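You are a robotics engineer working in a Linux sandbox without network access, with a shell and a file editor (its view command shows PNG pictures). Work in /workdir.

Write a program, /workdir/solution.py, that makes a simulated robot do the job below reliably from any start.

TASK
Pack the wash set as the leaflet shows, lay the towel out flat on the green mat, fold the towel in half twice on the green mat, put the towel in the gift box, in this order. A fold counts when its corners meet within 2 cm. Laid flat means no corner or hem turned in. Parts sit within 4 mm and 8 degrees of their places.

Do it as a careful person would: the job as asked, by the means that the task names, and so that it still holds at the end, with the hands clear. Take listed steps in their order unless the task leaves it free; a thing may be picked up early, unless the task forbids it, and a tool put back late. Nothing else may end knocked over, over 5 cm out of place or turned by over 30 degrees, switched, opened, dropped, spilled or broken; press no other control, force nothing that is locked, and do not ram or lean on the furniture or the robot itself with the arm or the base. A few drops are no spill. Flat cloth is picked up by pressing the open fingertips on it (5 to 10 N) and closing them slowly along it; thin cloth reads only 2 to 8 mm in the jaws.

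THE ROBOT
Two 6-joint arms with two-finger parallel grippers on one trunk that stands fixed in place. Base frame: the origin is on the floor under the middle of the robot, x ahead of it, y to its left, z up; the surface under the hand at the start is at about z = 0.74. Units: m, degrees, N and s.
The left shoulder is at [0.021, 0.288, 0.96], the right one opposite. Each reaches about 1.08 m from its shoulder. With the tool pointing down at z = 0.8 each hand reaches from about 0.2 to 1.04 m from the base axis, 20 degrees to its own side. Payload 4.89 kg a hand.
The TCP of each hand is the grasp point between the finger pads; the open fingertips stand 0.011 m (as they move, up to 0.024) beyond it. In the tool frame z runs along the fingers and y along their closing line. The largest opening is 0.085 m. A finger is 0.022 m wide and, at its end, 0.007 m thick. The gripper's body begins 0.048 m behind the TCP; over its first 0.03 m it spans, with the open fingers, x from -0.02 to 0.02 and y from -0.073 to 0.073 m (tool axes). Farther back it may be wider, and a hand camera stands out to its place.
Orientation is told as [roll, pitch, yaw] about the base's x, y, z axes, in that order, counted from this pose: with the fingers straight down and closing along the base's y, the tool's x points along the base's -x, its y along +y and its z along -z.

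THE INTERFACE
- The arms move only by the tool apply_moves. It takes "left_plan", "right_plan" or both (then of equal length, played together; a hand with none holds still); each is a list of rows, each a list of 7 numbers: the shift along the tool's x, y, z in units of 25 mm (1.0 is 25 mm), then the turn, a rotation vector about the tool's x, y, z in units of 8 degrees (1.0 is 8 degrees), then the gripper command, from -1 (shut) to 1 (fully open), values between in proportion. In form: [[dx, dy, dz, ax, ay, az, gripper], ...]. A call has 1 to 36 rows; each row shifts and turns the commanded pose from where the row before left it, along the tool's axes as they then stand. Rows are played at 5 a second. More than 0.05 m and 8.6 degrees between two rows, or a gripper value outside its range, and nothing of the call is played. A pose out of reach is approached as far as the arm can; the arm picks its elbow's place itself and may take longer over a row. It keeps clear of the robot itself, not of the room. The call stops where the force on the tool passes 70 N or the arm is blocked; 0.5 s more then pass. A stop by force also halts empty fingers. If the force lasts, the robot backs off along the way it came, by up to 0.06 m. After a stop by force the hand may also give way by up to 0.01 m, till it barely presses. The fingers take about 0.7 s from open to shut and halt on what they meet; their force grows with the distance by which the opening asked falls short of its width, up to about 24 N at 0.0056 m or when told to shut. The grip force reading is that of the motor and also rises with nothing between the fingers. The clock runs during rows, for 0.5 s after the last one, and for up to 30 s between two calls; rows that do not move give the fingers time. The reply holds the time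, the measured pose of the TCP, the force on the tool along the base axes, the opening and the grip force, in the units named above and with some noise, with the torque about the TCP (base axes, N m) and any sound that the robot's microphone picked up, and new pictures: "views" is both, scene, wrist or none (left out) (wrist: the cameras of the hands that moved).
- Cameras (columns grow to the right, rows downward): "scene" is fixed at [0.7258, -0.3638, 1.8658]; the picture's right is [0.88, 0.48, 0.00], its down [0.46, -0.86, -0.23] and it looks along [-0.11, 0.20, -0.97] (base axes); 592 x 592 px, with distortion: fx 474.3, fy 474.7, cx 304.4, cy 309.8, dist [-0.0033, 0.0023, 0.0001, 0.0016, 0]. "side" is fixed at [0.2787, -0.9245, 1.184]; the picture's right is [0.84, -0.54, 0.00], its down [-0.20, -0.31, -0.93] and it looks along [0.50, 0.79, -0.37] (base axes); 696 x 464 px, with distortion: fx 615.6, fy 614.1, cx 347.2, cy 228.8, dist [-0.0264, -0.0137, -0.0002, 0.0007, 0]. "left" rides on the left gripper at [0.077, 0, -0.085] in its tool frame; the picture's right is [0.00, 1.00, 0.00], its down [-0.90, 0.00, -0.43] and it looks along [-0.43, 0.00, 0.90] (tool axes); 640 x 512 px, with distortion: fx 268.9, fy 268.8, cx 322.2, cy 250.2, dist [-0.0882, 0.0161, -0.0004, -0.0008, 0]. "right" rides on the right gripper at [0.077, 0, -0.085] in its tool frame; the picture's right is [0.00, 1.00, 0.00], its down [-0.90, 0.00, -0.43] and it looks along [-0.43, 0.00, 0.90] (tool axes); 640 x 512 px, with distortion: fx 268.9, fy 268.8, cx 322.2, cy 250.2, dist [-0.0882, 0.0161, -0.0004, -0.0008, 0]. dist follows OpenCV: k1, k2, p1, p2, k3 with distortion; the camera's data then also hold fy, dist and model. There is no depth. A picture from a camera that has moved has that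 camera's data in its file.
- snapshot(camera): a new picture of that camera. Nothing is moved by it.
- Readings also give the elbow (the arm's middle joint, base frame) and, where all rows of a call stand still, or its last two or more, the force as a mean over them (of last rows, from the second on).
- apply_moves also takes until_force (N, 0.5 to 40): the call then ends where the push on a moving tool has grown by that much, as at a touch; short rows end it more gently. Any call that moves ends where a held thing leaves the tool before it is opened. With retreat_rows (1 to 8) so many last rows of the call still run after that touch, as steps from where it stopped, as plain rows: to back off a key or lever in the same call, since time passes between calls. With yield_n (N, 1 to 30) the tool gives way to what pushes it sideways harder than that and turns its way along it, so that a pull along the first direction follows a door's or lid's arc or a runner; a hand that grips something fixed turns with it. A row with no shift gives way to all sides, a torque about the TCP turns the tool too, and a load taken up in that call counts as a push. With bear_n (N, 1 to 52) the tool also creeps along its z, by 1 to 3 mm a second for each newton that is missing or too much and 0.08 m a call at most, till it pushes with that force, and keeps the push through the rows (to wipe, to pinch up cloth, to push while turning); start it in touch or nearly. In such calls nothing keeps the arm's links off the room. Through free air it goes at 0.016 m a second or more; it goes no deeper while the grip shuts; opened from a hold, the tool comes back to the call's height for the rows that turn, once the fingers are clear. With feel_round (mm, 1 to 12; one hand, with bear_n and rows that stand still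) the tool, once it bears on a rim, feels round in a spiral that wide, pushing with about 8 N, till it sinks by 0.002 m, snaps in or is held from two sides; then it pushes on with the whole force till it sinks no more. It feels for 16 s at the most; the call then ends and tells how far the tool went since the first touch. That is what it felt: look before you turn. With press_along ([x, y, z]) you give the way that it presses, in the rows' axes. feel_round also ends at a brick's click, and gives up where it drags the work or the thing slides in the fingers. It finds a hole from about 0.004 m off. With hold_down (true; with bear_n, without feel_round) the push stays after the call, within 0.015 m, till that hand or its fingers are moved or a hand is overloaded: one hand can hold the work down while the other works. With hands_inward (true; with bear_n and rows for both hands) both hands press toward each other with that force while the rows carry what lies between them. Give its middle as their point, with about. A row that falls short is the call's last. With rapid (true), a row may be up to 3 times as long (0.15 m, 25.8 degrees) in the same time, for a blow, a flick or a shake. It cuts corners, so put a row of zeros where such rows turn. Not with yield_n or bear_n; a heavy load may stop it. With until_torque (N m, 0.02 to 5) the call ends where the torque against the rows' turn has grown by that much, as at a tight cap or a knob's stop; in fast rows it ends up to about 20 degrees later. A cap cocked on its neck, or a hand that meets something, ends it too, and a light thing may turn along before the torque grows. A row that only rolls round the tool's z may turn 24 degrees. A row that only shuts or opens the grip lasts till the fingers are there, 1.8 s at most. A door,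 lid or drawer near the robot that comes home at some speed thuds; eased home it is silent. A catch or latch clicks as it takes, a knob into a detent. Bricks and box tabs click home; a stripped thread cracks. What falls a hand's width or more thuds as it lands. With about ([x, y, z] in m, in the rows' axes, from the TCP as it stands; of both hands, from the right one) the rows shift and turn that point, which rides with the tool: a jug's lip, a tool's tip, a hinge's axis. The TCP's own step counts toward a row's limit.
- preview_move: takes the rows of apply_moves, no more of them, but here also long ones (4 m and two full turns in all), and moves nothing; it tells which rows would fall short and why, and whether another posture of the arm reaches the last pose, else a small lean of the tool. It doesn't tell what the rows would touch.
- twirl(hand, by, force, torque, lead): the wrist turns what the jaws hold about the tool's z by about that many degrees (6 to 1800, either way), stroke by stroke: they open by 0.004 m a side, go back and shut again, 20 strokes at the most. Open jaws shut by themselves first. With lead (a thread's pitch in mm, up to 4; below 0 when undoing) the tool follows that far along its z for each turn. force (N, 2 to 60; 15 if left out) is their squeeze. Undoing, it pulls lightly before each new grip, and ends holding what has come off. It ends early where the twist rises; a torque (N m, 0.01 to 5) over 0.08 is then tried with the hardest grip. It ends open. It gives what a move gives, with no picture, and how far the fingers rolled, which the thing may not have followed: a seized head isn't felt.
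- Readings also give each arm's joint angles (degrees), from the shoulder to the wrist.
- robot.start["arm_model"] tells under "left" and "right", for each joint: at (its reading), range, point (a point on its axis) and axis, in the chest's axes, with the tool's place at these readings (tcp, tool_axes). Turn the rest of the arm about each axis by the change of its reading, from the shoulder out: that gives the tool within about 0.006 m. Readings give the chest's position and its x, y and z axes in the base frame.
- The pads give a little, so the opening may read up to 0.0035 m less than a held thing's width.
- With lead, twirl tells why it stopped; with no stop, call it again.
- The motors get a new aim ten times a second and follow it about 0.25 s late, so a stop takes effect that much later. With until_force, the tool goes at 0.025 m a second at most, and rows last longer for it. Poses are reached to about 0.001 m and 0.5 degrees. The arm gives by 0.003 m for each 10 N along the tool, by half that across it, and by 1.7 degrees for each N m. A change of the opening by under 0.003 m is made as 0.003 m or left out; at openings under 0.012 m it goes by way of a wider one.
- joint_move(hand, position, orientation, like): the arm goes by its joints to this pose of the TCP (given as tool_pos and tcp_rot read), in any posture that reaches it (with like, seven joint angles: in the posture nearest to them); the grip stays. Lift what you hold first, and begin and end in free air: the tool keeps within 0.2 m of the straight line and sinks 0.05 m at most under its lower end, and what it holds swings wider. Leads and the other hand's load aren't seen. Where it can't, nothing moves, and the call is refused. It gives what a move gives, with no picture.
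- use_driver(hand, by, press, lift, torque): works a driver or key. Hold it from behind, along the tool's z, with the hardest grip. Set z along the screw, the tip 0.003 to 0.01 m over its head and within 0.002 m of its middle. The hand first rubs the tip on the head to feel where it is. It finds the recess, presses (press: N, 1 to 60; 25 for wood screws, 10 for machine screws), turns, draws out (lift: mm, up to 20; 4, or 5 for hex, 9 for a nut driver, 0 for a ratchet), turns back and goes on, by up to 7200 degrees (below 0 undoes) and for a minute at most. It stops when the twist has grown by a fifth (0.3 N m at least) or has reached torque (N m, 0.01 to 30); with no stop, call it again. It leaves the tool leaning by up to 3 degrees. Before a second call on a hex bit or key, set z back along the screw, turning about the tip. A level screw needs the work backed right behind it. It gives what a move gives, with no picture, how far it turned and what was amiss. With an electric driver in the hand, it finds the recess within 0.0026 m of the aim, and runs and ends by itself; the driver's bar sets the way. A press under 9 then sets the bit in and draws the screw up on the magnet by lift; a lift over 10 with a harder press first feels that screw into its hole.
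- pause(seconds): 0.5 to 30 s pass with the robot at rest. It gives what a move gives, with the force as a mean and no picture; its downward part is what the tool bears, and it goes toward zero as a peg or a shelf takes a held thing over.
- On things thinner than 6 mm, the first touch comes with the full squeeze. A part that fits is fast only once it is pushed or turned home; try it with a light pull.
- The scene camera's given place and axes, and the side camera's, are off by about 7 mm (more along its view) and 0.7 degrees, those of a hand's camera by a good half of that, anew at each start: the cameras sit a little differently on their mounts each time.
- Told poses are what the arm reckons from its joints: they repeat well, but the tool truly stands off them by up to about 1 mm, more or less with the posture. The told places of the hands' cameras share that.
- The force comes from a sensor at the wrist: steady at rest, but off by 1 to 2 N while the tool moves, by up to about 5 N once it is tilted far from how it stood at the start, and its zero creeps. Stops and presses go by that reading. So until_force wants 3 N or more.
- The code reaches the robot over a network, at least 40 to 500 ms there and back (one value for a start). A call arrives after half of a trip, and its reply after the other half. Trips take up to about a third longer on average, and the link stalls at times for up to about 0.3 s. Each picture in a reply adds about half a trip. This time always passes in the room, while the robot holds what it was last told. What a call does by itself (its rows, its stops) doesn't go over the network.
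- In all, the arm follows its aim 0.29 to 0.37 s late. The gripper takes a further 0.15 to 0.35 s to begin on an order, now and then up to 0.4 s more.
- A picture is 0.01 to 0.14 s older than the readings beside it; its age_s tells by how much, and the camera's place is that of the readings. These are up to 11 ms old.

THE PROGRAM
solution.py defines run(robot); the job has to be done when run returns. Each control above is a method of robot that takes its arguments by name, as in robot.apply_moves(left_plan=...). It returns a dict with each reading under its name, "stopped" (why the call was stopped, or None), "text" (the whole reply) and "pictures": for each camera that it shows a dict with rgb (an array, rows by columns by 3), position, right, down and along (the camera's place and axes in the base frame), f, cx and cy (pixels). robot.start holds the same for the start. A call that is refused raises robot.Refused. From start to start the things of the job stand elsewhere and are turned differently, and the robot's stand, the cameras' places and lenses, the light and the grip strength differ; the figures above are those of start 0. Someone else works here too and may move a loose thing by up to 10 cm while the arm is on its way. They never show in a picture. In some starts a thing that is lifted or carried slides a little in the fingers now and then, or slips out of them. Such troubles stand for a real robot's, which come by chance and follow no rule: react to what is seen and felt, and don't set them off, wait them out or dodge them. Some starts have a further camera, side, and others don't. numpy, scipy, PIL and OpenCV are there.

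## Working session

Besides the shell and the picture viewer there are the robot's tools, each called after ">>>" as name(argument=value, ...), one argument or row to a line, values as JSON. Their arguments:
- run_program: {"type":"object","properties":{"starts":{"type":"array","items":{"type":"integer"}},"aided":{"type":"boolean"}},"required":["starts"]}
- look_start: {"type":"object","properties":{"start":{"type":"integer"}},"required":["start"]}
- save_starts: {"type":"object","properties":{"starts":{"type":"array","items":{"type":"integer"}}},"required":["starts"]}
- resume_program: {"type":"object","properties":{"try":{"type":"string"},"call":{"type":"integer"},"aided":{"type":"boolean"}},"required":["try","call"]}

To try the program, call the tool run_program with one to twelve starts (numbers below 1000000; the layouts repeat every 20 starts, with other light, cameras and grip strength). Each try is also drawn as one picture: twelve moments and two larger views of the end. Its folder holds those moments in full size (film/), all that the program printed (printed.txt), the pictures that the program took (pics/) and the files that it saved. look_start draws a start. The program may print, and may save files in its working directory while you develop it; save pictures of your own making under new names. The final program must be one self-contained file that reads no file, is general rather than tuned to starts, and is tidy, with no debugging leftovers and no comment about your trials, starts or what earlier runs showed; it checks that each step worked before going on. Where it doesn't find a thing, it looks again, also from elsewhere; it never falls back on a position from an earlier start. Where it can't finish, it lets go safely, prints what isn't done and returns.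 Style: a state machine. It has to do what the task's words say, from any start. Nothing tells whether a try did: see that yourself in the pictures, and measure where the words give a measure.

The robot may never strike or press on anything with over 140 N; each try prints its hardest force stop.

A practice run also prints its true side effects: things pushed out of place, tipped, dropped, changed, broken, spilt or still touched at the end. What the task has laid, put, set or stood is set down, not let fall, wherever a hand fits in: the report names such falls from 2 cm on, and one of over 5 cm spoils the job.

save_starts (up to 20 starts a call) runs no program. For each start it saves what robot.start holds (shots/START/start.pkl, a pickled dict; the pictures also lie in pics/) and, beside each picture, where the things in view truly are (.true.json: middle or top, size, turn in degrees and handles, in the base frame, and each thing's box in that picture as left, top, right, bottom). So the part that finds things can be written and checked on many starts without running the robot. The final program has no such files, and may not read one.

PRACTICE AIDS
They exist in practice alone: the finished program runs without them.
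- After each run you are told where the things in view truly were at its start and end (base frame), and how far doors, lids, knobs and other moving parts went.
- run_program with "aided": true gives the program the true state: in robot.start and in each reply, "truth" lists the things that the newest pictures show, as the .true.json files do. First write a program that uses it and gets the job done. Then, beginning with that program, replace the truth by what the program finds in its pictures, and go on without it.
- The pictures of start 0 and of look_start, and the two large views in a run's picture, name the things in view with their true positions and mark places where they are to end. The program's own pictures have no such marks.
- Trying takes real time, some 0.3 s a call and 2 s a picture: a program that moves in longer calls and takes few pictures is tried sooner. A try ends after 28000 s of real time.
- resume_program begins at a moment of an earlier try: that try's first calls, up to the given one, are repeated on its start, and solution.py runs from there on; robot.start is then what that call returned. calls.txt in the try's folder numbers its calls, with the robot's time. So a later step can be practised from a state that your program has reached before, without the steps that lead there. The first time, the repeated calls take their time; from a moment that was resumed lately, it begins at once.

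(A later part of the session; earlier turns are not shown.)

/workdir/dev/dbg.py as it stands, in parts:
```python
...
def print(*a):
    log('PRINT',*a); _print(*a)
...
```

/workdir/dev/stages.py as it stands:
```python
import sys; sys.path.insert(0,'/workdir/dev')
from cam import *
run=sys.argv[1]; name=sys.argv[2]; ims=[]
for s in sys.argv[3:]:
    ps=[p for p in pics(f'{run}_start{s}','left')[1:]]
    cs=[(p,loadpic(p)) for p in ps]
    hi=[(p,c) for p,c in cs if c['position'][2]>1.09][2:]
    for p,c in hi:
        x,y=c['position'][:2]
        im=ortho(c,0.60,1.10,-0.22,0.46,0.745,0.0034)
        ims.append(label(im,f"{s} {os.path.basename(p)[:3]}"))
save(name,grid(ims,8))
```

View /workdir/v/pk205.png

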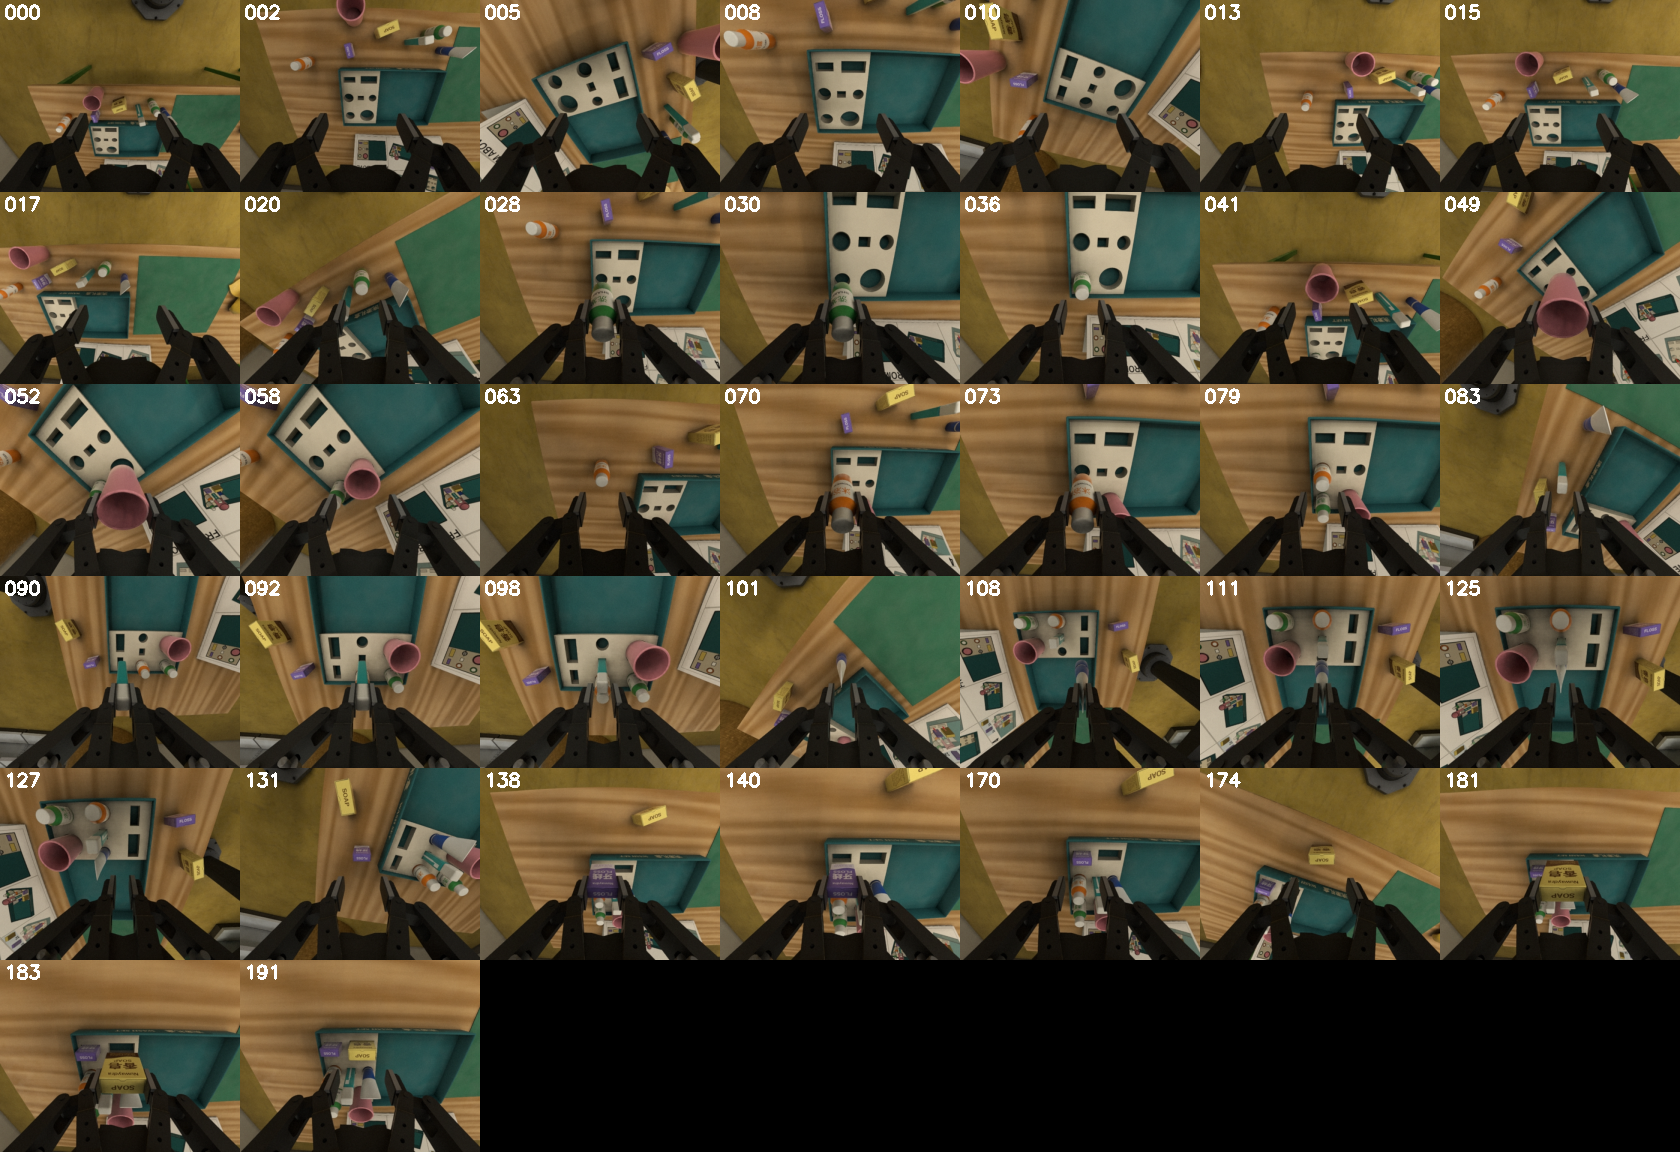

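View /workdir/v/pk206.png

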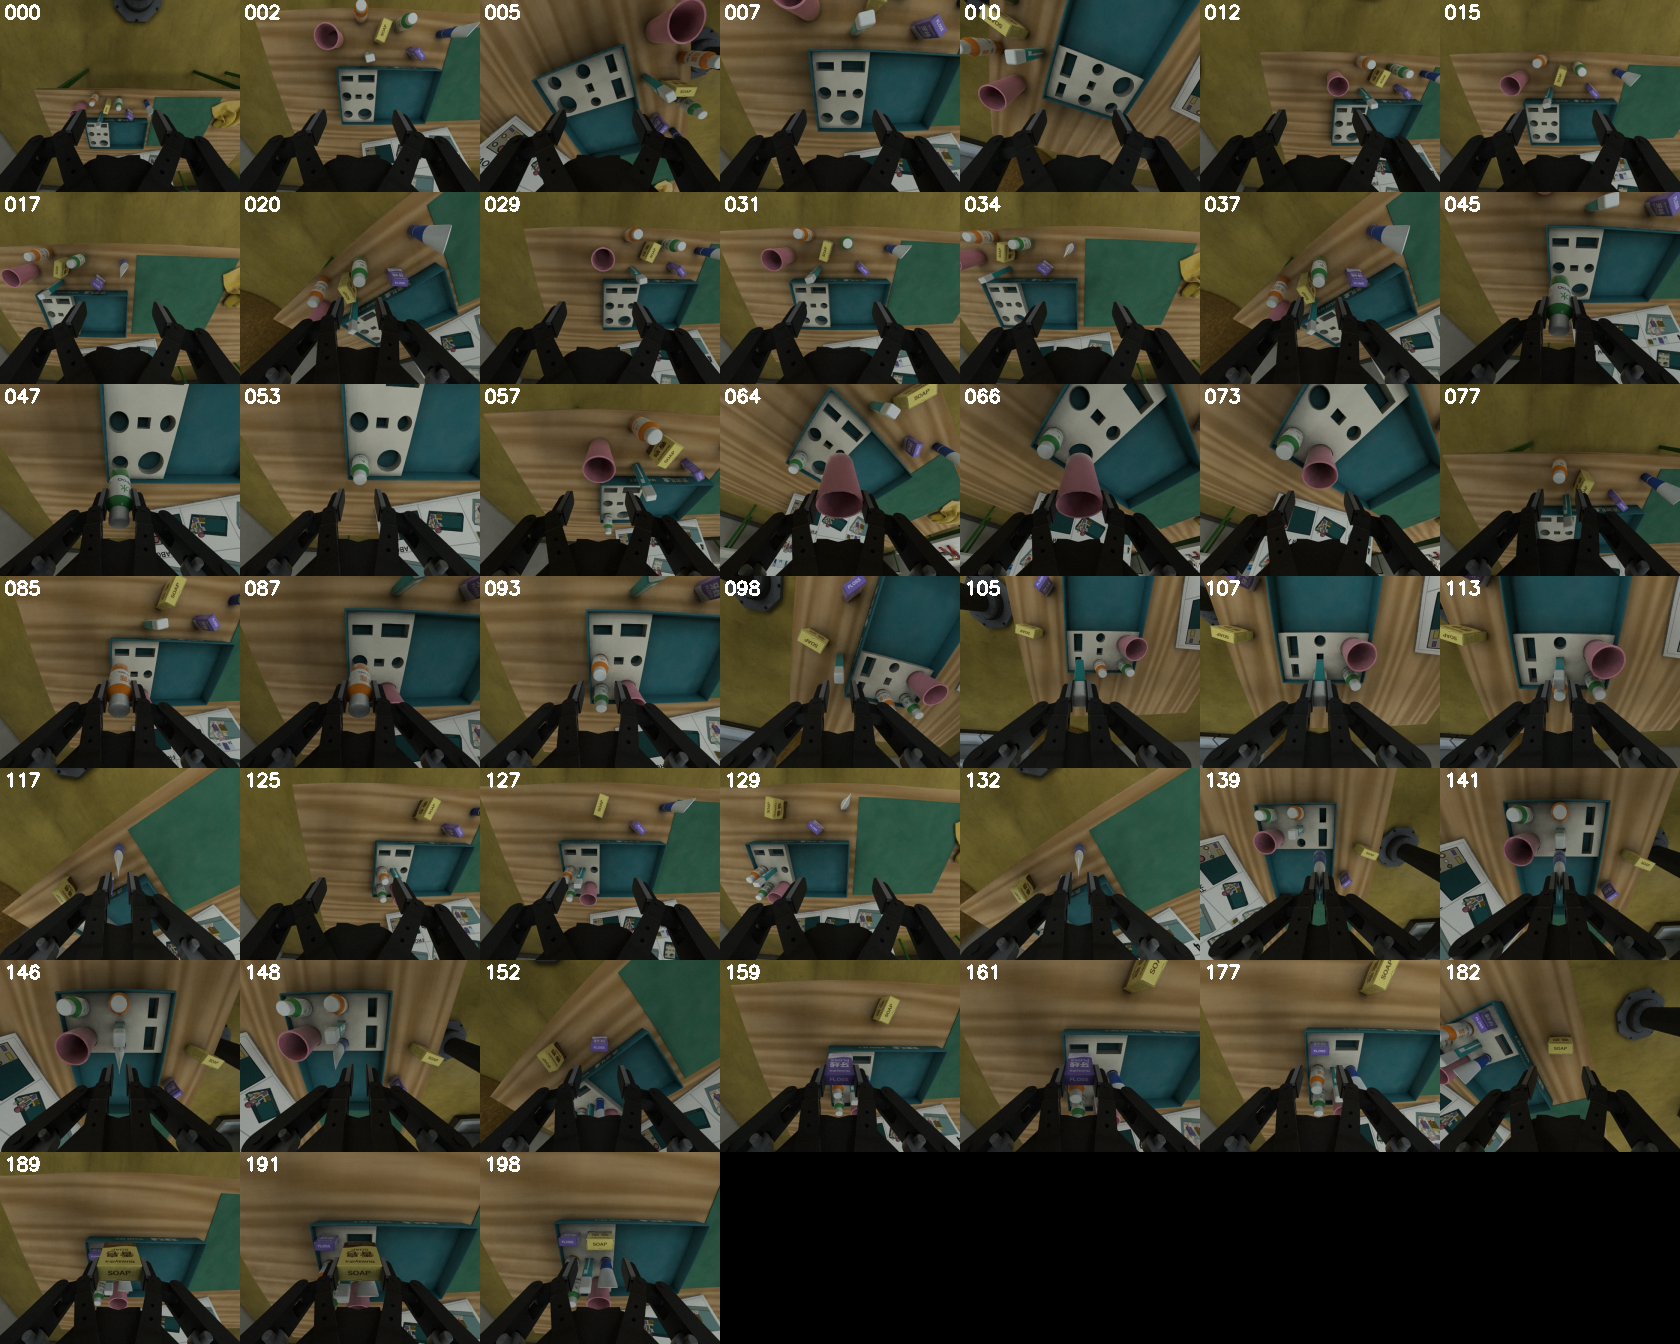

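>>> run_program(
  starts=[212,213,214,215,216,217,218,219,225,226,232,234],
)

```text
start 212: the program ran to its end; ended at 1070 s after 404 calls; force stops 0; side effects: none; picture: runs/031_start212/film.png
truly, at the start (base frame, m): tooth mug middle [0.515, -0.485, 0.785], turned 53.0 degrees; shampoo bottle middle [0.541, -0.285, 0.786], turned 13.0 degrees; shower gel bottle middle [0.53, -0.218, 0.786], turned -157.0 degrees; toothpaste tube middle [0.645, -0.541, 0.793], turned -22.0 degrees; travel toothbrush middle [0.561, -0.347, 0.797], turned -106.0 degrees; guest soap middle [0.539, -0.415, 0.773], turned 179.0 degrees; floss pack middle [0.51, -0.347, 0.769], turned -149.0 degrees; towel middle [0.652, 0.308, 0.758], its own corners [[0.646, 0.398, 0.744], [0.705, 0.29, 0.742], [0.589, 0.168, 0.745], [0.57, 0.365, 0.744]], 37% lying open; green mat top [0.67, 0.055, 0.742], turned -90.0 degrees; gift box top [0.725, -0.268, 0.744], turned -90.0 degrees; gift box middle [0.725, -0.33, 0.76], turned -90.0 degrees
truly, at the end (base frame, m): tooth mug middle [0.793, -0.408, 0.789], turned 12.0 degrees; shampoo bottle middle [0.793, -0.472, 0.79], turned 43.0 degrees; shower gel bottle middle [0.717, -0.474, 0.79], turned -157.0 degrees; toothpaste tube middle [0.717, -0.392, 0.797], turned 90.0 degrees; travel toothbrush middle [0.718, -0.433, 0.801], turned -90.0 degrees; guest soap middle [0.651, -0.406, 0.777], turned 90.0 degrees; floss pack middle [0.651, -0.469, 0.773], turned -90.0 degrees; towel middle [0.723, -0.264, 0.756], its own corners [[0.654, -0.335, 0.747], [0.642, -0.325, 0.753], [0.642, -0.327, 0.758], [0.655, -0.331, 0.77]], 27% lying open; green mat top [0.67, 0.055, 0.742], turned -90.0 degrees; gift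 box top [0.725, -0.268, 0.744], turned -90.0 degrees
The wash set and the folded towel are in the gift box.

start 213: the program ran to its end; ended at 1766 s after 667 calls; force stops 0; side effects: none; picture: runs/031_start213/film.png
truly, at the start (base frame, m): tooth mug middle [0.645, -0.449, 0.785], turned 163.0 degrees; shampoo bottle middle [0.639, -0.366, 0.786], turned 60.0 degrees; shower gel bottle middle [0.657, -0.193, 0.786], turned 41.0 degrees; toothpaste tube middle [0.593, -0.114, 0.793], turned -73.0 degrees; travel toothbrush middle [0.686, -0.305, 0.797], turned -102.0 degrees; guest soap middle [0.591, -0.187, 0.773], turned -156.0 degrees; floss pack middle [0.597, -0.278, 0.769], turned 142.0 degrees; towel middle [0.708, 0.383, 0.757], its own corners [[0.68, 0.471, 0.745], [0.767, 0.373, 0.743], [0.686, 0.24, 0.745], [0.612, 0.423, 0.744]], 38% lying open; green mat top [0.77, 0.105, 0.742], turned -90.0 degrees; gift box top [0.825, -0.218, 0.744], turned -90.0 degrees; gift box middle [0.825, -0.28, 0.76], turned -90.0 degrees
truly, at the end (base frame, m): tooth mug middle [0.893, -0.358, 0.789], turned 124.0 degrees; shampoo bottle middle [0.893, -0.422, 0.79], turned 111.0 degrees; shower gel bottle middle [0.817, -0.424, 0.79], turned 42.0 degrees; toothpaste tube middle [0.816, -0.341, 0.797], turned -91.0 degrees; travel toothbrush middle [0.818, -0.382, 0.801], turned -90.0 degrees; guest soap middle [0.751, -0.356, 0.777], turned -90.0 degrees; floss pack middle [0.751, -0.418, 0.773], turned 90.0 degrees; towel middle [0.824, -0.217, 0.756], its own corners [[0.749, -0.283, 0.759], [0.748, -0.288, 0.753], [0.755, -0.286, 0.747], [0.76, -0.28, 0.766]], 26% lying open; green mat top [0.77, 0.105, 0.742], turned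 -90.0 degrees; gift box top [0.825, -0.218, 0.744], turned -90.0 degrees
The wash set and the folded towel are in the gift box.

start 214: the program ran to its end; ended at 456 s after 223 calls; force stops 0; side effects: none; picture: runs/031_start214/film.png
truly, at the start (base frame, m): tooth mug middle [0.695, -0.58, 0.785], turned 9.0 degrees; shampoo bottle middle [0.676, -0.471, 0.786], turned 70.0 degrees; shower gel bottle middle [0.656, -0.201, 0.786], turned -176.0 degrees; toothpaste tube middle [0.711, -0.295, 0.793], turned 126.0 degrees; travel toothbrush middle [0.735, -0.412, 0.797], turned -74.0 degrees; guest soap middle [0.688, -0.361, 0.773], turned 112.0 degrees; floss pack middle [0.66, -0.262, 0.769], turned -84.0 degrees; towel middle [0.852, 0.294, 0.758], its own corners [[0.854, 0.385, 0.744], [0.904, 0.27, 0.743], [0.781, 0.162, 0.745], [0.776, 0.355, 0.743]], 38% lying open; green mat top [0.82, 0.005, 0.742], turned -90.0 degrees; gift box top [0.875, -0.318, 0.744], turned -90.0 degrees; gift box middle [0.875, -0.38, 0.76], turned -90.0 degrees
truly, at the end (base frame, m): tooth mug middle [0.943, -0.457, 0.789], turned -31.0 degrees; shampoo bottle middle [0.944, -0.523, 0.79], turned 70.0 degrees; shower gel bottle middle [0.867, -0.524, 0.79], turned -176.0 degrees; toothpaste tube middle [0.868, -0.44, 0.797], turned 90.0 degrees; travel toothbrush middle [0.866, -0.481, 0.801], turned -90.0 degrees; guest soap middle [0.801, -0.457, 0.777], turned 90.0 degrees; floss pack middle [0.8, -0.519, 0.773], turned -90.0 degrees; towel middle [0.872, -0.317, 0.756], its own corners [[0.793, -0.381, 0.758], [0.794, -0.382, 0.751], [0.803, -0.385, 0.747], [0.804, -0.386, 0.765]], 27% lying open; green mat top [0.82, 0.005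, 0.742], turned -90.0 degrees; gift box top [0.875, -0.318, 0.744], turned -90.0 degrees
The wash set and the folded towel are in the gift box.

start 215: the program ran to its end; ended at 1428 s after 541 calls; force stops 0; side effects: none; picture: runs/031_start215/film.png
truly, at the start (base frame, m): tooth mug middle [0.767, -0.582, 0.785], turned -18.0 degrees; shampoo bottle middle [0.766, -0.211, 0.786], turned -46.0 degrees; shower gel bottle middle [0.693, -0.42, 0.786], turned 70.0 degrees; toothpaste tube middle [0.703, -0.264, 0.793], turned -3.0 degrees; travel toothbrush middle [0.76, -0.379, 0.797], turned -88.0 degrees; guest soap middle [0.757, -0.309, 0.773], turned -76.0 degrees; floss pack middle [0.704, -0.185, 0.769], turned -93.0 degrees; towel middle [0.806, 0.359, 0.758], its own corners [[0.779, 0.446, 0.745], [0.858, 0.348, 0.742], [0.777, 0.223, 0.745], [0.713, 0.405, 0.743]], 36% lying open; green mat top [0.87, 0.055, 0.742], turned -90.0 degrees; gift box top [0.925, -0.268, 0.744], turned -90.0 degrees
truly, at the end (base frame, m): tooth mug middle [0.993, -0.409, 0.789], turned 13.0 degrees; shampoo bottle middle [0.993, -0.473, 0.79], turned -45.0 degrees; shower gel bottle middle [0.916, -0.475, 0.79], turned 66.0 degrees; toothpaste tube middle [0.916, -0.392, 0.797], turned -89.0 degrees; travel toothbrush middle [0.916, -0.434, 0.801], turned -89.0 degrees; guest soap middle [0.85, -0.408, 0.777], turned -90.0 degrees; floss pack middle [0.849, -0.47, 0.773], turned -90.0 degrees; towel middle [0.923, -0.271, 0.757], its own corners [[0.861, -0.339, 0.768], [0.852, -0.337, 0.747], [0.846, -0.339, 0.753], [0.846, -0.338, 0.758]], 26% lying open; green mat top [0.87, 0.055, 0.742], turned -90.0 degrees; gift box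 top [0.924, -0.269, 0.744], turned -90.0 degrees
The wash set and the folded towel are in the gift box.

start 216: the program ran to its end; ended at 435 s after 216 calls; force stops 0; side effects: none; picture: runs/031_start216/film.png
truly, at the start (base frame, m): tooth mug middle [0.55, -0.498, 0.785], turned 36.0 degrees; shampoo bottle middle [0.576, -0.127, 0.786], turned -149.0 degrees; shower gel bottle middle [0.547, -0.401, 0.786], turned 29.0 degrees; toothpaste tube middle [0.545, -0.267, 0.793], turned 180.0 degrees; travel toothbrush middle [0.485, -0.279, 0.797], turned -78.0 degrees; guest soap middle [0.511, -0.139, 0.773], turned 179.0 degrees; floss pack middle [0.537, -0.203, 0.769], turned 75.0 degrees; towel middle [0.685, 0.378, 0.758], its own corners [[0.651, 0.461, 0.745], [0.74, 0.37, 0.742], [0.677, 0.244, 0.745], [0.591, 0.413, 0.743]], 36% lying open; green mat top [0.67, 0.105, 0.742], turned -90.0 degrees; gift box top [0.725, -0.218, 0.744], turned -90.0 degrees; gift box middle [0.725, -0.28, 0.76], turned -90.0 degrees
truly, at the end (base frame, m): tooth mug middle [0.793, -0.358, 0.789], turned -4.0 degrees; shampoo bottle middle [0.793, -0.422, 0.79], turned -149.0 degrees; shower gel bottle middle [0.717, -0.424, 0.79], turned 29.0 degrees; toothpaste tube middle [0.717, -0.341, 0.797], turned 90.0 degrees; travel toothbrush middle [0.717, -0.382, 0.801], turned -89.0 degrees; guest soap middle [0.65, -0.355, 0.777], turned 90.0 degrees; floss pack middle [0.652, -0.419, 0.773], turned 91.0 degrees; towel middle [0.721, -0.215, 0.756], its own corners [[0.645, -0.283, 0.759], [0.644, -0.278, 0.752], [0.649, -0.28, 0.747], [0.656, -0.284, 0.764]], 26% lying open; green mat top [0.67, 0.105, 0.742], turned -90.0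 degrees; gift box top [0.725, -0.218, 0.744], turned -90.0 degrees
The wash set and the folded towel are in the gift box.

start 217: the program ran to its end; ended at 496 s after 215 calls; force stops 0; side effects: none; picture: runs/031_start217/film.png
truly, at the start (base frame, m): tooth mug middle [0.711, -0.363, 0.785], turned -103.0 degrees; shampoo bottle middle [0.606, -0.044, 0.786], turned 89.0 degrees; shower gel bottle middle [0.65, -0.266, 0.786], turned -64.0 degrees; toothpaste tube middle [0.708, -0.048, 0.793], turned -15.0 degrees; travel toothbrush middle [0.729, -0.119, 0.797], turned -94.0 degrees; guest soap middle [0.645, -0.14, 0.773], turned -131.0 degrees; floss pack middle [0.712, -0.174, 0.769], turned -56.0 degrees; towel middle [0.831, 0.468, 0.757], its own corners [[0.787, 0.55, 0.745], [0.888, 0.472, 0.742], [0.821, 0.318, 0.745], [0.72, 0.495, 0.744]], 39% lying open; green mat top [0.82, 0.205, 0.742], turned -90.0 degrees; gift box top [0.875, -0.118, 0.744], turned -90.0 degrees; gift box middle [0.875, -0.18, 0.76], turned -90.0 degrees
truly, at the end (base frame, m): tooth mug middle [0.944, -0.258, 0.789], turned -143.0 degrees; shampoo bottle middle [0.943, -0.322, 0.79], turned 90.0 degrees; shower gel bottle middle [0.868, -0.324, 0.79], turned -63.0 degrees; toothpaste tube middle [0.867, -0.241, 0.797], turned -90.0 degrees; travel toothbrush middle [0.867, -0.283, 0.801], turned -90.0 degrees; guest soap middle [0.802, -0.256, 0.777], turned -90.0 degrees; floss pack middle [0.801, -0.319, 0.773], turned -91.0 degrees; towel middle [0.875, -0.118, 0.756], its own corners [[0.799, -0.185, 0.758], [0.799, -0.185, 0.752], [0.807, -0.185, 0.747], [0.81, -0.188, 0.764]], 26% lying open; green mat top [0.82, 0.205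, 0.742], turned -90.0 degrees; gift box top [0.875, -0.118, 0.744], turned -90.0 degrees
The wash set and the folded towel are in the gift box.

start 218: the program ran to its end; ended at 437 s after 222 calls; force stops 0; side effects: none; picture: runs/031_start218/film.png
truly, at the start (base frame, m): tooth mug middle [0.679, -0.554, 0.785], turned -123.0 degrees; shampoo bottle middle [0.559, -0.169, 0.786], turned -160.0 degrees; shower gel bottle middle [0.602, -0.432, 0.786], turned -50.0 degrees; toothpaste tube middle [0.619, -0.139, 0.793], turned 121.0 degrees; travel toothbrush middle [0.624, -0.329, 0.797], turned -77.0 degrees; guest soap middle [0.574, -0.351, 0.773], turned -49.0 degrees; floss pack middle [0.604, -0.268, 0.769], turned 64.0 degrees; towel middle [0.742, 0.356, 0.758], its own corners [[0.747, 0.446, 0.744], [0.793, 0.331, 0.743], [0.664, 0.226, 0.745], [0.668, 0.423, 0.744]], 38% lying open; green mat top [0.72, 0.105, 0.742], turned -90.0 degrees; gift box top [0.775, -0.218, 0.744], turned -90.0 degrees; gift box middle [0.775, -0.28, 0.76], turned -90.0 degrees
truly, at the end (base frame, m): tooth mug middle [0.843, -0.357, 0.789], turned -163.0 degrees; shampoo bottle middle [0.844, -0.422, 0.79], turned -160.0 degrees; shower gel bottle middle [0.768, -0.424, 0.79], turned -50.0 degrees; toothpaste tube middle [0.768, -0.342, 0.797], turned 90.0 degrees; travel toothbrush middle [0.767, -0.382, 0.801], turned -90.0 degrees; guest soap middle [0.701, -0.357, 0.777], turned -90.0 degrees; floss pack middle [0.702, -0.419, 0.773], turned 90.0 degrees; towel middle [0.773, -0.217, 0.756], its own corners [[0.699, -0.286, 0.757], [0.697, -0.281, 0.75], [0.706, -0.286, 0.747], [0.708, -0.288, 0.764]], 26% lying open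; green mat top [0.72, 0.105, 0.742], turned -90.0 degrees; gift box top [0.775, -0.218, 0.744], turned -90.0 degrees
The wash set and the folded towel are in the gift box.

start 219: the program ran to its end; ended at 507 s after 234 calls; force stops 0; side effects: none; picture: runs/031_start219/film.png
truly, at the start (base frame, m): tooth mug middle [0.656, -0.285, 0.785], turned 76.0 degrees; shampoo bottle middle [0.653, -0.154, 0.786], turned -167.0 degrees; shower gel bottle middle [0.727, -0.462, 0.786], turned 48.0 degrees; toothpaste tube middle [0.727, -0.265, 0.793], turned -98.0 degrees; travel toothbrush middle [0.738, -0.343, 0.797], turned -85.0 degrees; guest soap middle [0.709, -0.4, 0.773], turned 11.0 degrees; floss pack middle [0.715, -0.152, 0.769], turned 22.0 degrees; towel middle [0.875, 0.393, 0.76], its own corners [[0.894, 0.478, 0.744], [0.908, 0.36, 0.742], [0.8, 0.292, 0.745], [0.818, 0.477, 0.743]], 34% lying open; green mat top [0.82, 0.105, 0.742], turned -90.0 degrees; gift box top [0.875, -0.218, 0.744], turned -90.0 degrees; gift box middle [0.875, -0.28, 0.76], turned -90.0 degrees
truly, at the end (base frame, m): tooth mug middle [0.943, -0.359, 0.789], turned 36.0 degrees; shampoo bottle middle [0.943, -0.422, 0.79], turned -167.0 degrees; shower gel bottle middle [0.868, -0.424, 0.79], turned 48.0 degrees; toothpaste tube middle [0.867, -0.342, 0.797], turned 90.0 degrees; travel toothbrush middle [0.867, -0.382, 0.801], turned -90.0 degrees; guest soap middle [0.801, -0.356, 0.777], turned 90.0 degrees; floss pack middle [0.801, -0.419, 0.773], turned 90.0 degrees; towel middle [0.871, -0.22, 0.756], its own corners [[0.798, -0.29, 0.759], [0.798, -0.291, 0.753], [0.804, -0.289, 0.747], [0.81, -0.291, 0.764]], 26%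 lying open; green mat top [0.82, 0.105, 0.742], turned -90.0 degrees; gift box top [0.875, -0.218, 0.744], turned -90.0 degrees
The wash set and the folded towel are in the gift box.

start 225: the program ran to its end; ended at 450 s after 230 calls; force stops 0; side effects: none; picture: runs/031_start225/film.png
truly, at the start (base frame, m): tooth mug middle [0.623, -0.402, 0.785], turned -177.0 degrees; shampoo bottle middle [0.664, -0.189, 0.786], turned 11.0 degrees; shower gel bottle middle [0.744, -0.547, 0.786], turned -156.0 degrees; toothpaste tube middle [0.706, -0.131, 0.793], turned -45.0 degrees; travel toothbrush middle [0.686, -0.241, 0.797], turned -74.0 degrees; guest soap middle [0.661, -0.317, 0.773], turned -68.0 degrees; floss pack middle [0.713, -0.413, 0.769], turned -167.0 degrees; towel middle [0.786, 0.403, 0.759], its own corners [[0.785, 0.491, 0.744], [0.837, 0.38, 0.742], [0.737, 0.278, 0.745], [0.708, 0.461, 0.744]], 36% lying open; green mat top [0.82, 0.105, 0.742], turned -90.0 degrees; gift box top [0.875, -0.218, 0.744], turned -90.0 degrees; gift box middle [0.875, -0.28, 0.76], turned -90.0 degrees
truly, at the end (base frame, m): tooth mug middle [0.943, -0.358, 0.789], turned 141.0 degrees; shampoo bottle middle [0.943, -0.422, 0.79], turned 41.0 degrees; shower gel bottle middle [0.867, -0.425, 0.79], turned -156.0 degrees; toothpaste tube middle [0.867, -0.342, 0.797], turned -89.0 degrees; travel toothbrush middle [0.867, -0.382, 0.801], turned -90.0 degrees; guest soap middle [0.802, -0.356, 0.777], turned -90.0 degrees; floss pack middle [0.802, -0.419, 0.773], turned -90.0 degrees; towel middle [0.875, -0.217, 0.756], its own corners [[0.799, -0.285, 0.758], [0.801, -0.285, 0.752], [0.808, -0.285, 0.747],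 [0.812, -0.29, 0.765]], 26% lying open; green mat top [0.82, 0.105, 0.742], turned -90.0 degrees; gift box top [0.875, -0.218, 0.744], turned -90.0 degrees
The wash set and the folded towel are in the gift box.

start 226: the program ran to its end; ended at 477 s after 224 calls; force stops 0; side effects: none; picture: runs/031_start226/film.png
truly, at the start (base frame, m): tooth mug middle [0.733, -0.352, 0.785], turned -85.0 degrees; shampoo bottle middle [0.695, -0.163, 0.786], turned 81.0 degrees; shower gel bottle middle [0.674, -0.274, 0.786], turned -60.0 degrees; toothpaste tube middle [0.71, -0.028, 0.793], turned 147.0 degrees; travel toothbrush middle [0.778, -0.254, 0.797], turned -75.0 degrees; guest soap middle [0.717, -0.218, 0.773], turned 161.0 degrees; floss pack middle [0.769, -0.111, 0.769], turned 48.0 degrees; towel middle [0.81, 0.483, 0.758], its own corners [[0.809, 0.573, 0.744], [0.863, 0.461, 0.743], [0.746, 0.35, 0.745], [0.732, 0.545, 0.744]], 37% lying open; green mat top [0.87, 0.205, 0.742], turned -90.0 degrees; gift box top [0.925, -0.118, 0.744], turned -90.0 degrees
truly, at the end (base frame, m): tooth mug middle [0.992, -0.258, 0.789], turned -35.0 degrees; shampoo bottle middle [0.992, -0.322, 0.79], turned 121.0 degrees; shower gel bottle middle [0.916, -0.324, 0.79], turned -62.0 degrees; toothpaste tube middle [0.916, -0.241, 0.797], turned 91.0 degrees; travel toothbrush middle [0.917, -0.281, 0.801], turned -90.0 degrees; guest soap middle [0.851, -0.256, 0.777], turned 90.0 degrees; floss pack middle [0.851, -0.319, 0.773], turned 90.0 degrees; towel middle [0.922, -0.117, 0.756], its own corners [[0.846, -0.184, 0.758], [0.847, -0.188, 0.751], [0.856, -0.185, 0.747], [0.856, -0.183, 0.765]], 26% lying open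; green mat top [0.87, 0.205, 0.742], turned -90.0 degrees; gift box top [0.925, -0.118, 0.744], turned -90.0 degrees
The wash set and the folded towel are in the gift box.

start 232: the program ran to its end; ended at 432 s after 215 calls; force stops 0; side effects: none; picture: runs/031_start232/film.png
truly, at the start (base frame, m): tooth mug middle [0.515, -0.485, 0.785], turned 53.0 degrees; shampoo bottle middle [0.541, -0.285, 0.786], turned 13.0 degrees; shower gel bottle middle [0.53, -0.218, 0.786], turned -157.0 degrees; toothpaste tube middle [0.645, -0.541, 0.793], turned -22.0 degrees; travel toothbrush middle [0.561, -0.347, 0.797], turned -106.0 degrees; guest soap middle [0.539, -0.415, 0.773], turned 179.0 degrees; floss pack middle [0.51, -0.347, 0.769], turned -149.0 degrees; towel middle [0.652, 0.308, 0.758], its own corners [[0.646, 0.398, 0.744], [0.705, 0.29, 0.742], [0.589, 0.168, 0.745], [0.57, 0.365, 0.744]], 37% lying open; green mat top [0.67, 0.055, 0.742], turned -90.0 degrees; gift box top [0.725, -0.268, 0.744], turned -90.0 degrees; gift box middle [0.725, -0.33, 0.76], turned -90.0 degrees; leaflet middle [1.009, -0.246, 0.873], turned -104.0 degrees
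truly, at the end (base frame, m): tooth mug middle [0.793, -0.408, 0.789], turned 12.0 degrees; shampoo bottle middle [0.793, -0.472, 0.79], turned 43.0 degrees; shower gel bottle middle [0.717, -0.474, 0.79], turned -157.0 degrees; toothpaste tube middle [0.717, -0.391, 0.797], turned -90.0 degrees; travel toothbrush middle [0.717, -0.433, 0.801], turned -90.0 degrees; guest soap middle [0.65, -0.407, 0.777], turned 90.0 degrees; floss pack middle [0.65, -0.469, 0.773], turned -90.0 degrees; towel middle [0.727, -0.266, 0.756], its own corners [[0.65, -0.333, 0.761], [0.653, -0.334, 0.752], [0.656, -0.332, 0.747], [0.664, -0.337, 0.765]], 25% lying open; green mat top [0.67, 0.055, 0.742], turned -90.0 degrees; gift box top [0.725, -0.268, 0.744], turned -90.0 degrees
The wash set and the folded towel are in the gift box.

start 234: the program ran to its end; ended at 484 s after 228 calls; force stops 0; side effects: none; picture: runs/031_start234/film.png
truly, at the start (base frame, m): tooth mug middle [0.695, -0.58, 0.785], turned 9.0 degrees; shampoo bottle middle [0.675, -0.471, 0.786], turned 70.0 degrees; shower gel bottle middle [0.656, -0.202, 0.786], turned -176.0 degrees; toothpaste tube middle [0.711, -0.295, 0.793], turned 126.0 degrees; travel toothbrush middle [0.735, -0.412, 0.797], turned -74.0 degrees; guest soap middle [0.688, -0.361, 0.773], turned 112.0 degrees; floss pack middle [0.66, -0.262, 0.769], turned -84.0 degrees; towel middle [0.852, 0.293, 0.758], its own corners [[0.854, 0.384, 0.744], [0.904, 0.27, 0.743], [0.782, 0.161, 0.745], [0.776, 0.355, 0.743]], 38% lying open; green mat top [0.82, 0.005, 0.742], turned -90.0 degrees; gift box top [0.875, -0.318, 0.744], turned -90.0 degrees; gift box middle [0.875, -0.38, 0.76], turned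 -90.0 degrees
truly, at the end (base frame, m): tooth mug middle [0.943, -0.458, 0.789], turned -32.0 degrees; shampoo bottle middle [0.944, -0.522, 0.79], turned 70.0 degrees; shower gel bottle middle [0.868, -0.524, 0.79], turned -176.0 degrees; toothpaste tube middle [0.867, -0.441, 0.797], turned -90.0 degrees; travel toothbrush middle [0.866, -0.482, 0.801], turned -90.0 degrees; guest soap middle [0.8, -0.457, 0.777], turned 90.0 degrees; floss pack middle [0.8, -0.519, 0.773], turned -90.0 degrees; towel middle [0.875, -0.317, 0.756], its own corners [[0.799, -0.384, 0.757], [0.803, -0.388, 0.752], [0.809, -0.387, 0.747], [0.813, -0.39, 0.764]], 26% lying open; green mat top [0.82, 0.005, 0.742], turned -90.0 degrees; gift box top [0.875, -0.318, 0.744], turned -90.0 degrees
The wash set and the folded towel are in the gift box.
```

```bash
cd /workdir; ls dev src
```

```text
dev:
base0.py
cam.py
crop.py
cy.py
cyc.py
cz.py
dbg.py
ds.py
e1.py
e2.py
e3.py
e4.py
e5.py
e6.py
e7.py
f_pack_020.py
full.py
g_towel_014.py
g_towel_016.py
g_towel_018.py
g_towel_024.py
ik.py
lib.py
mb.py
meas.py
mk.py
mock.py
mont.py
moved.py
n3.py
p1.py
p2.py
rs.py
seq.py
solution_clean_1350.py
stages.py
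sub.py
t1.py
t10.py
t11.py
t12.py
t13.py
t14.py
t15.py
t16.py
t17.py
t18.py
t19.py
t2.py
t20.py
t21.py
t22.py
t23.py
t24.py
t25.py
t26.py
t27.py
t28.py
t29.py
t3.py
t30.py
t31.py
t32.py
t33.py
t34.py
t35.py
t36.py
t37.py
t38.py
t39.py
t4.py
t40.py
t41.py
t42.py
t43.py
t44.py
t45.py
t46.py
t47.py
t48.py
t49.py
t5.py
t50.py
t51.py
t52.py
t53.py
t54.py
t55.py
t56.py
t57.py
t58.py
t59.py
t6.py
t60.py
t61.py
t62.py
t63.py
t64.py
t65.py
t66.py
t67.py
t68.py
t69.py
t7.py
t70.py
t71.py
t72.py
t73.py
t74.py
t75.py
t76.py
t8.py
t80.py
t81.py
t82.py
t83.py
t84.py
t85.py
t86.py
t87.py
t88.py
t89.py
t9.py
t90.py
t91.py
t92.py
t93.py
tl.py
top.py
tow.py
tr.py
v1.py
v2.py
v3.py
v4.py
v5.py
v6.py
v7.py
v8.py
v9.py
w1.py
wall.py
ws.py
wt.py

src:
a_core.py
b_marks.py
c_items.py
d_see.py
e_cloth.py
f_pack.py
g_towel.py
```

```bash
cd /workdir; cat > /tmp/m31.py <<'EOF'
import numpy as np, itertools
C={212:[[0.654,-0.335,0.747],[0.642,-0.325,0.753],[0.642,-0.327,0.758],[0.655,-0.331,0.77]],
213:[[0.749,-0.283,0.759],[0.748,-0.288,0.753],[0.755,-0.286,0.747],[0.76,-0.28,0.766]],
214:[[0.793,-0.381,0.758],[0.794,-0.382,0.751],[0.803,-0.385,0.747],[0.804,-0.386,0.765]],
215:[[0.861,-0.339,0.768],[0.852,-0.337,0.747],[0.846,-0.339,0.753],[0.846,-0.338,0.758]],
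216:[[0.645,-0.283,0.759],[0.644,-0.278,0.752],[0.649,-0.28,0.747],[0.656,-0.284,0.764]],
217:[[0.799,-0.185,0.758],[0.799,-0.185,0.752],[0.807,-0.185,0.747],[0.81,-0.188,0.764]],
218:[[0.699,-0.286,0.757],[0.697,-0.281,0.75],[0.706,-0.286,0.747],[0.708,-0.288,0.764]],
219:[[0.798,-0.29,0.759],[0.798,-0.291,0.753],[0.804,-0.289,0.747],[0.81,-0.291,0.764]],
225:[[0.799,-0.285,0.758],[0.801,-0.285,0.752],[0.808,-0.285,0.747],[0.812,-0.29,0.765]],
226:[[0.846,-0.184,0.758],[0.847,-0.188,0.751],[0.856,-0.185,0.747],[0.856,-0.183,0.765]],
232:[[0.65,-0.333,0.761],[0.653,-0.334,0.752],[0.656,-0.332,0.747],[0.664,-0.337,0.765]],
234:[[0.799,-0.384,0.757],[0.803,-0.388,0.752],[0.809,-0.387,0.747],[0.813,-0.39,0.764]]}
for s,c in C.items():
    c=np.array(c)*1000; d=c[:,None]-c
    print(s,'xy %.1f'%np.linalg.norm(d[...,:2],axis=-1).max(),'3d %.1f'%np.linalg.norm(d,axis=-1).max())
EOF
python3 /tmp/m31.py
sed -i 's/im=ortho(c,0.60,1.10,-0.22,0.46,0.745,0.0034)/im=ortho(c,mx-0.27,mx+0.23,my-0.34,my+0.34,0.745,0.0034)/; s/^    hi=\(.*\)$/    hi=\1\n    mx,my=MATS[int(s)%20]/' dev/stages.py
sed -i '2a MATS={12:(.67,.055),13:(.77,.105),14:(.82,.005),15:(.87,.055),16:(.67,.105),17:(.82,.205),18:(.72,.105),19:(.82,.105),5:(.82,.105),6:(.87,.205),0:(.77,.105),1:(.72,.105),2:(.82,.155),3:(.67,.205),4:(.82,.105),7:(.72,.205),8:(.87,.055),9:(.77,.055),10:(.67,.005),11:(.87,.055)}' dev/stages.py
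python3 dev/stages.py 031 st031a 212 215; python3 dev/stages.py 031 st031b 213; python3 dev/stages.py 031 st031c 214 216 217 218 219 225 226 232 234
```

```text
212 xy 15.6 3d 23.4
213 xy 14.4 3d 20.5
214 xy 12.1 3d 18.1
215 xy 15.0 3d 22.9
216 xy 13.4 3d 18.8
217 xy 11.4 3d 17.5
218 xy 13.0 3d 19.1
219 xy 12.0 3d 18.1
225 xy 13.9 3d 19.1
226 xy 10.3 3d 18.1
232 xy 14.6 3d 20.3
234 xy 15.2 3d 17.7
```

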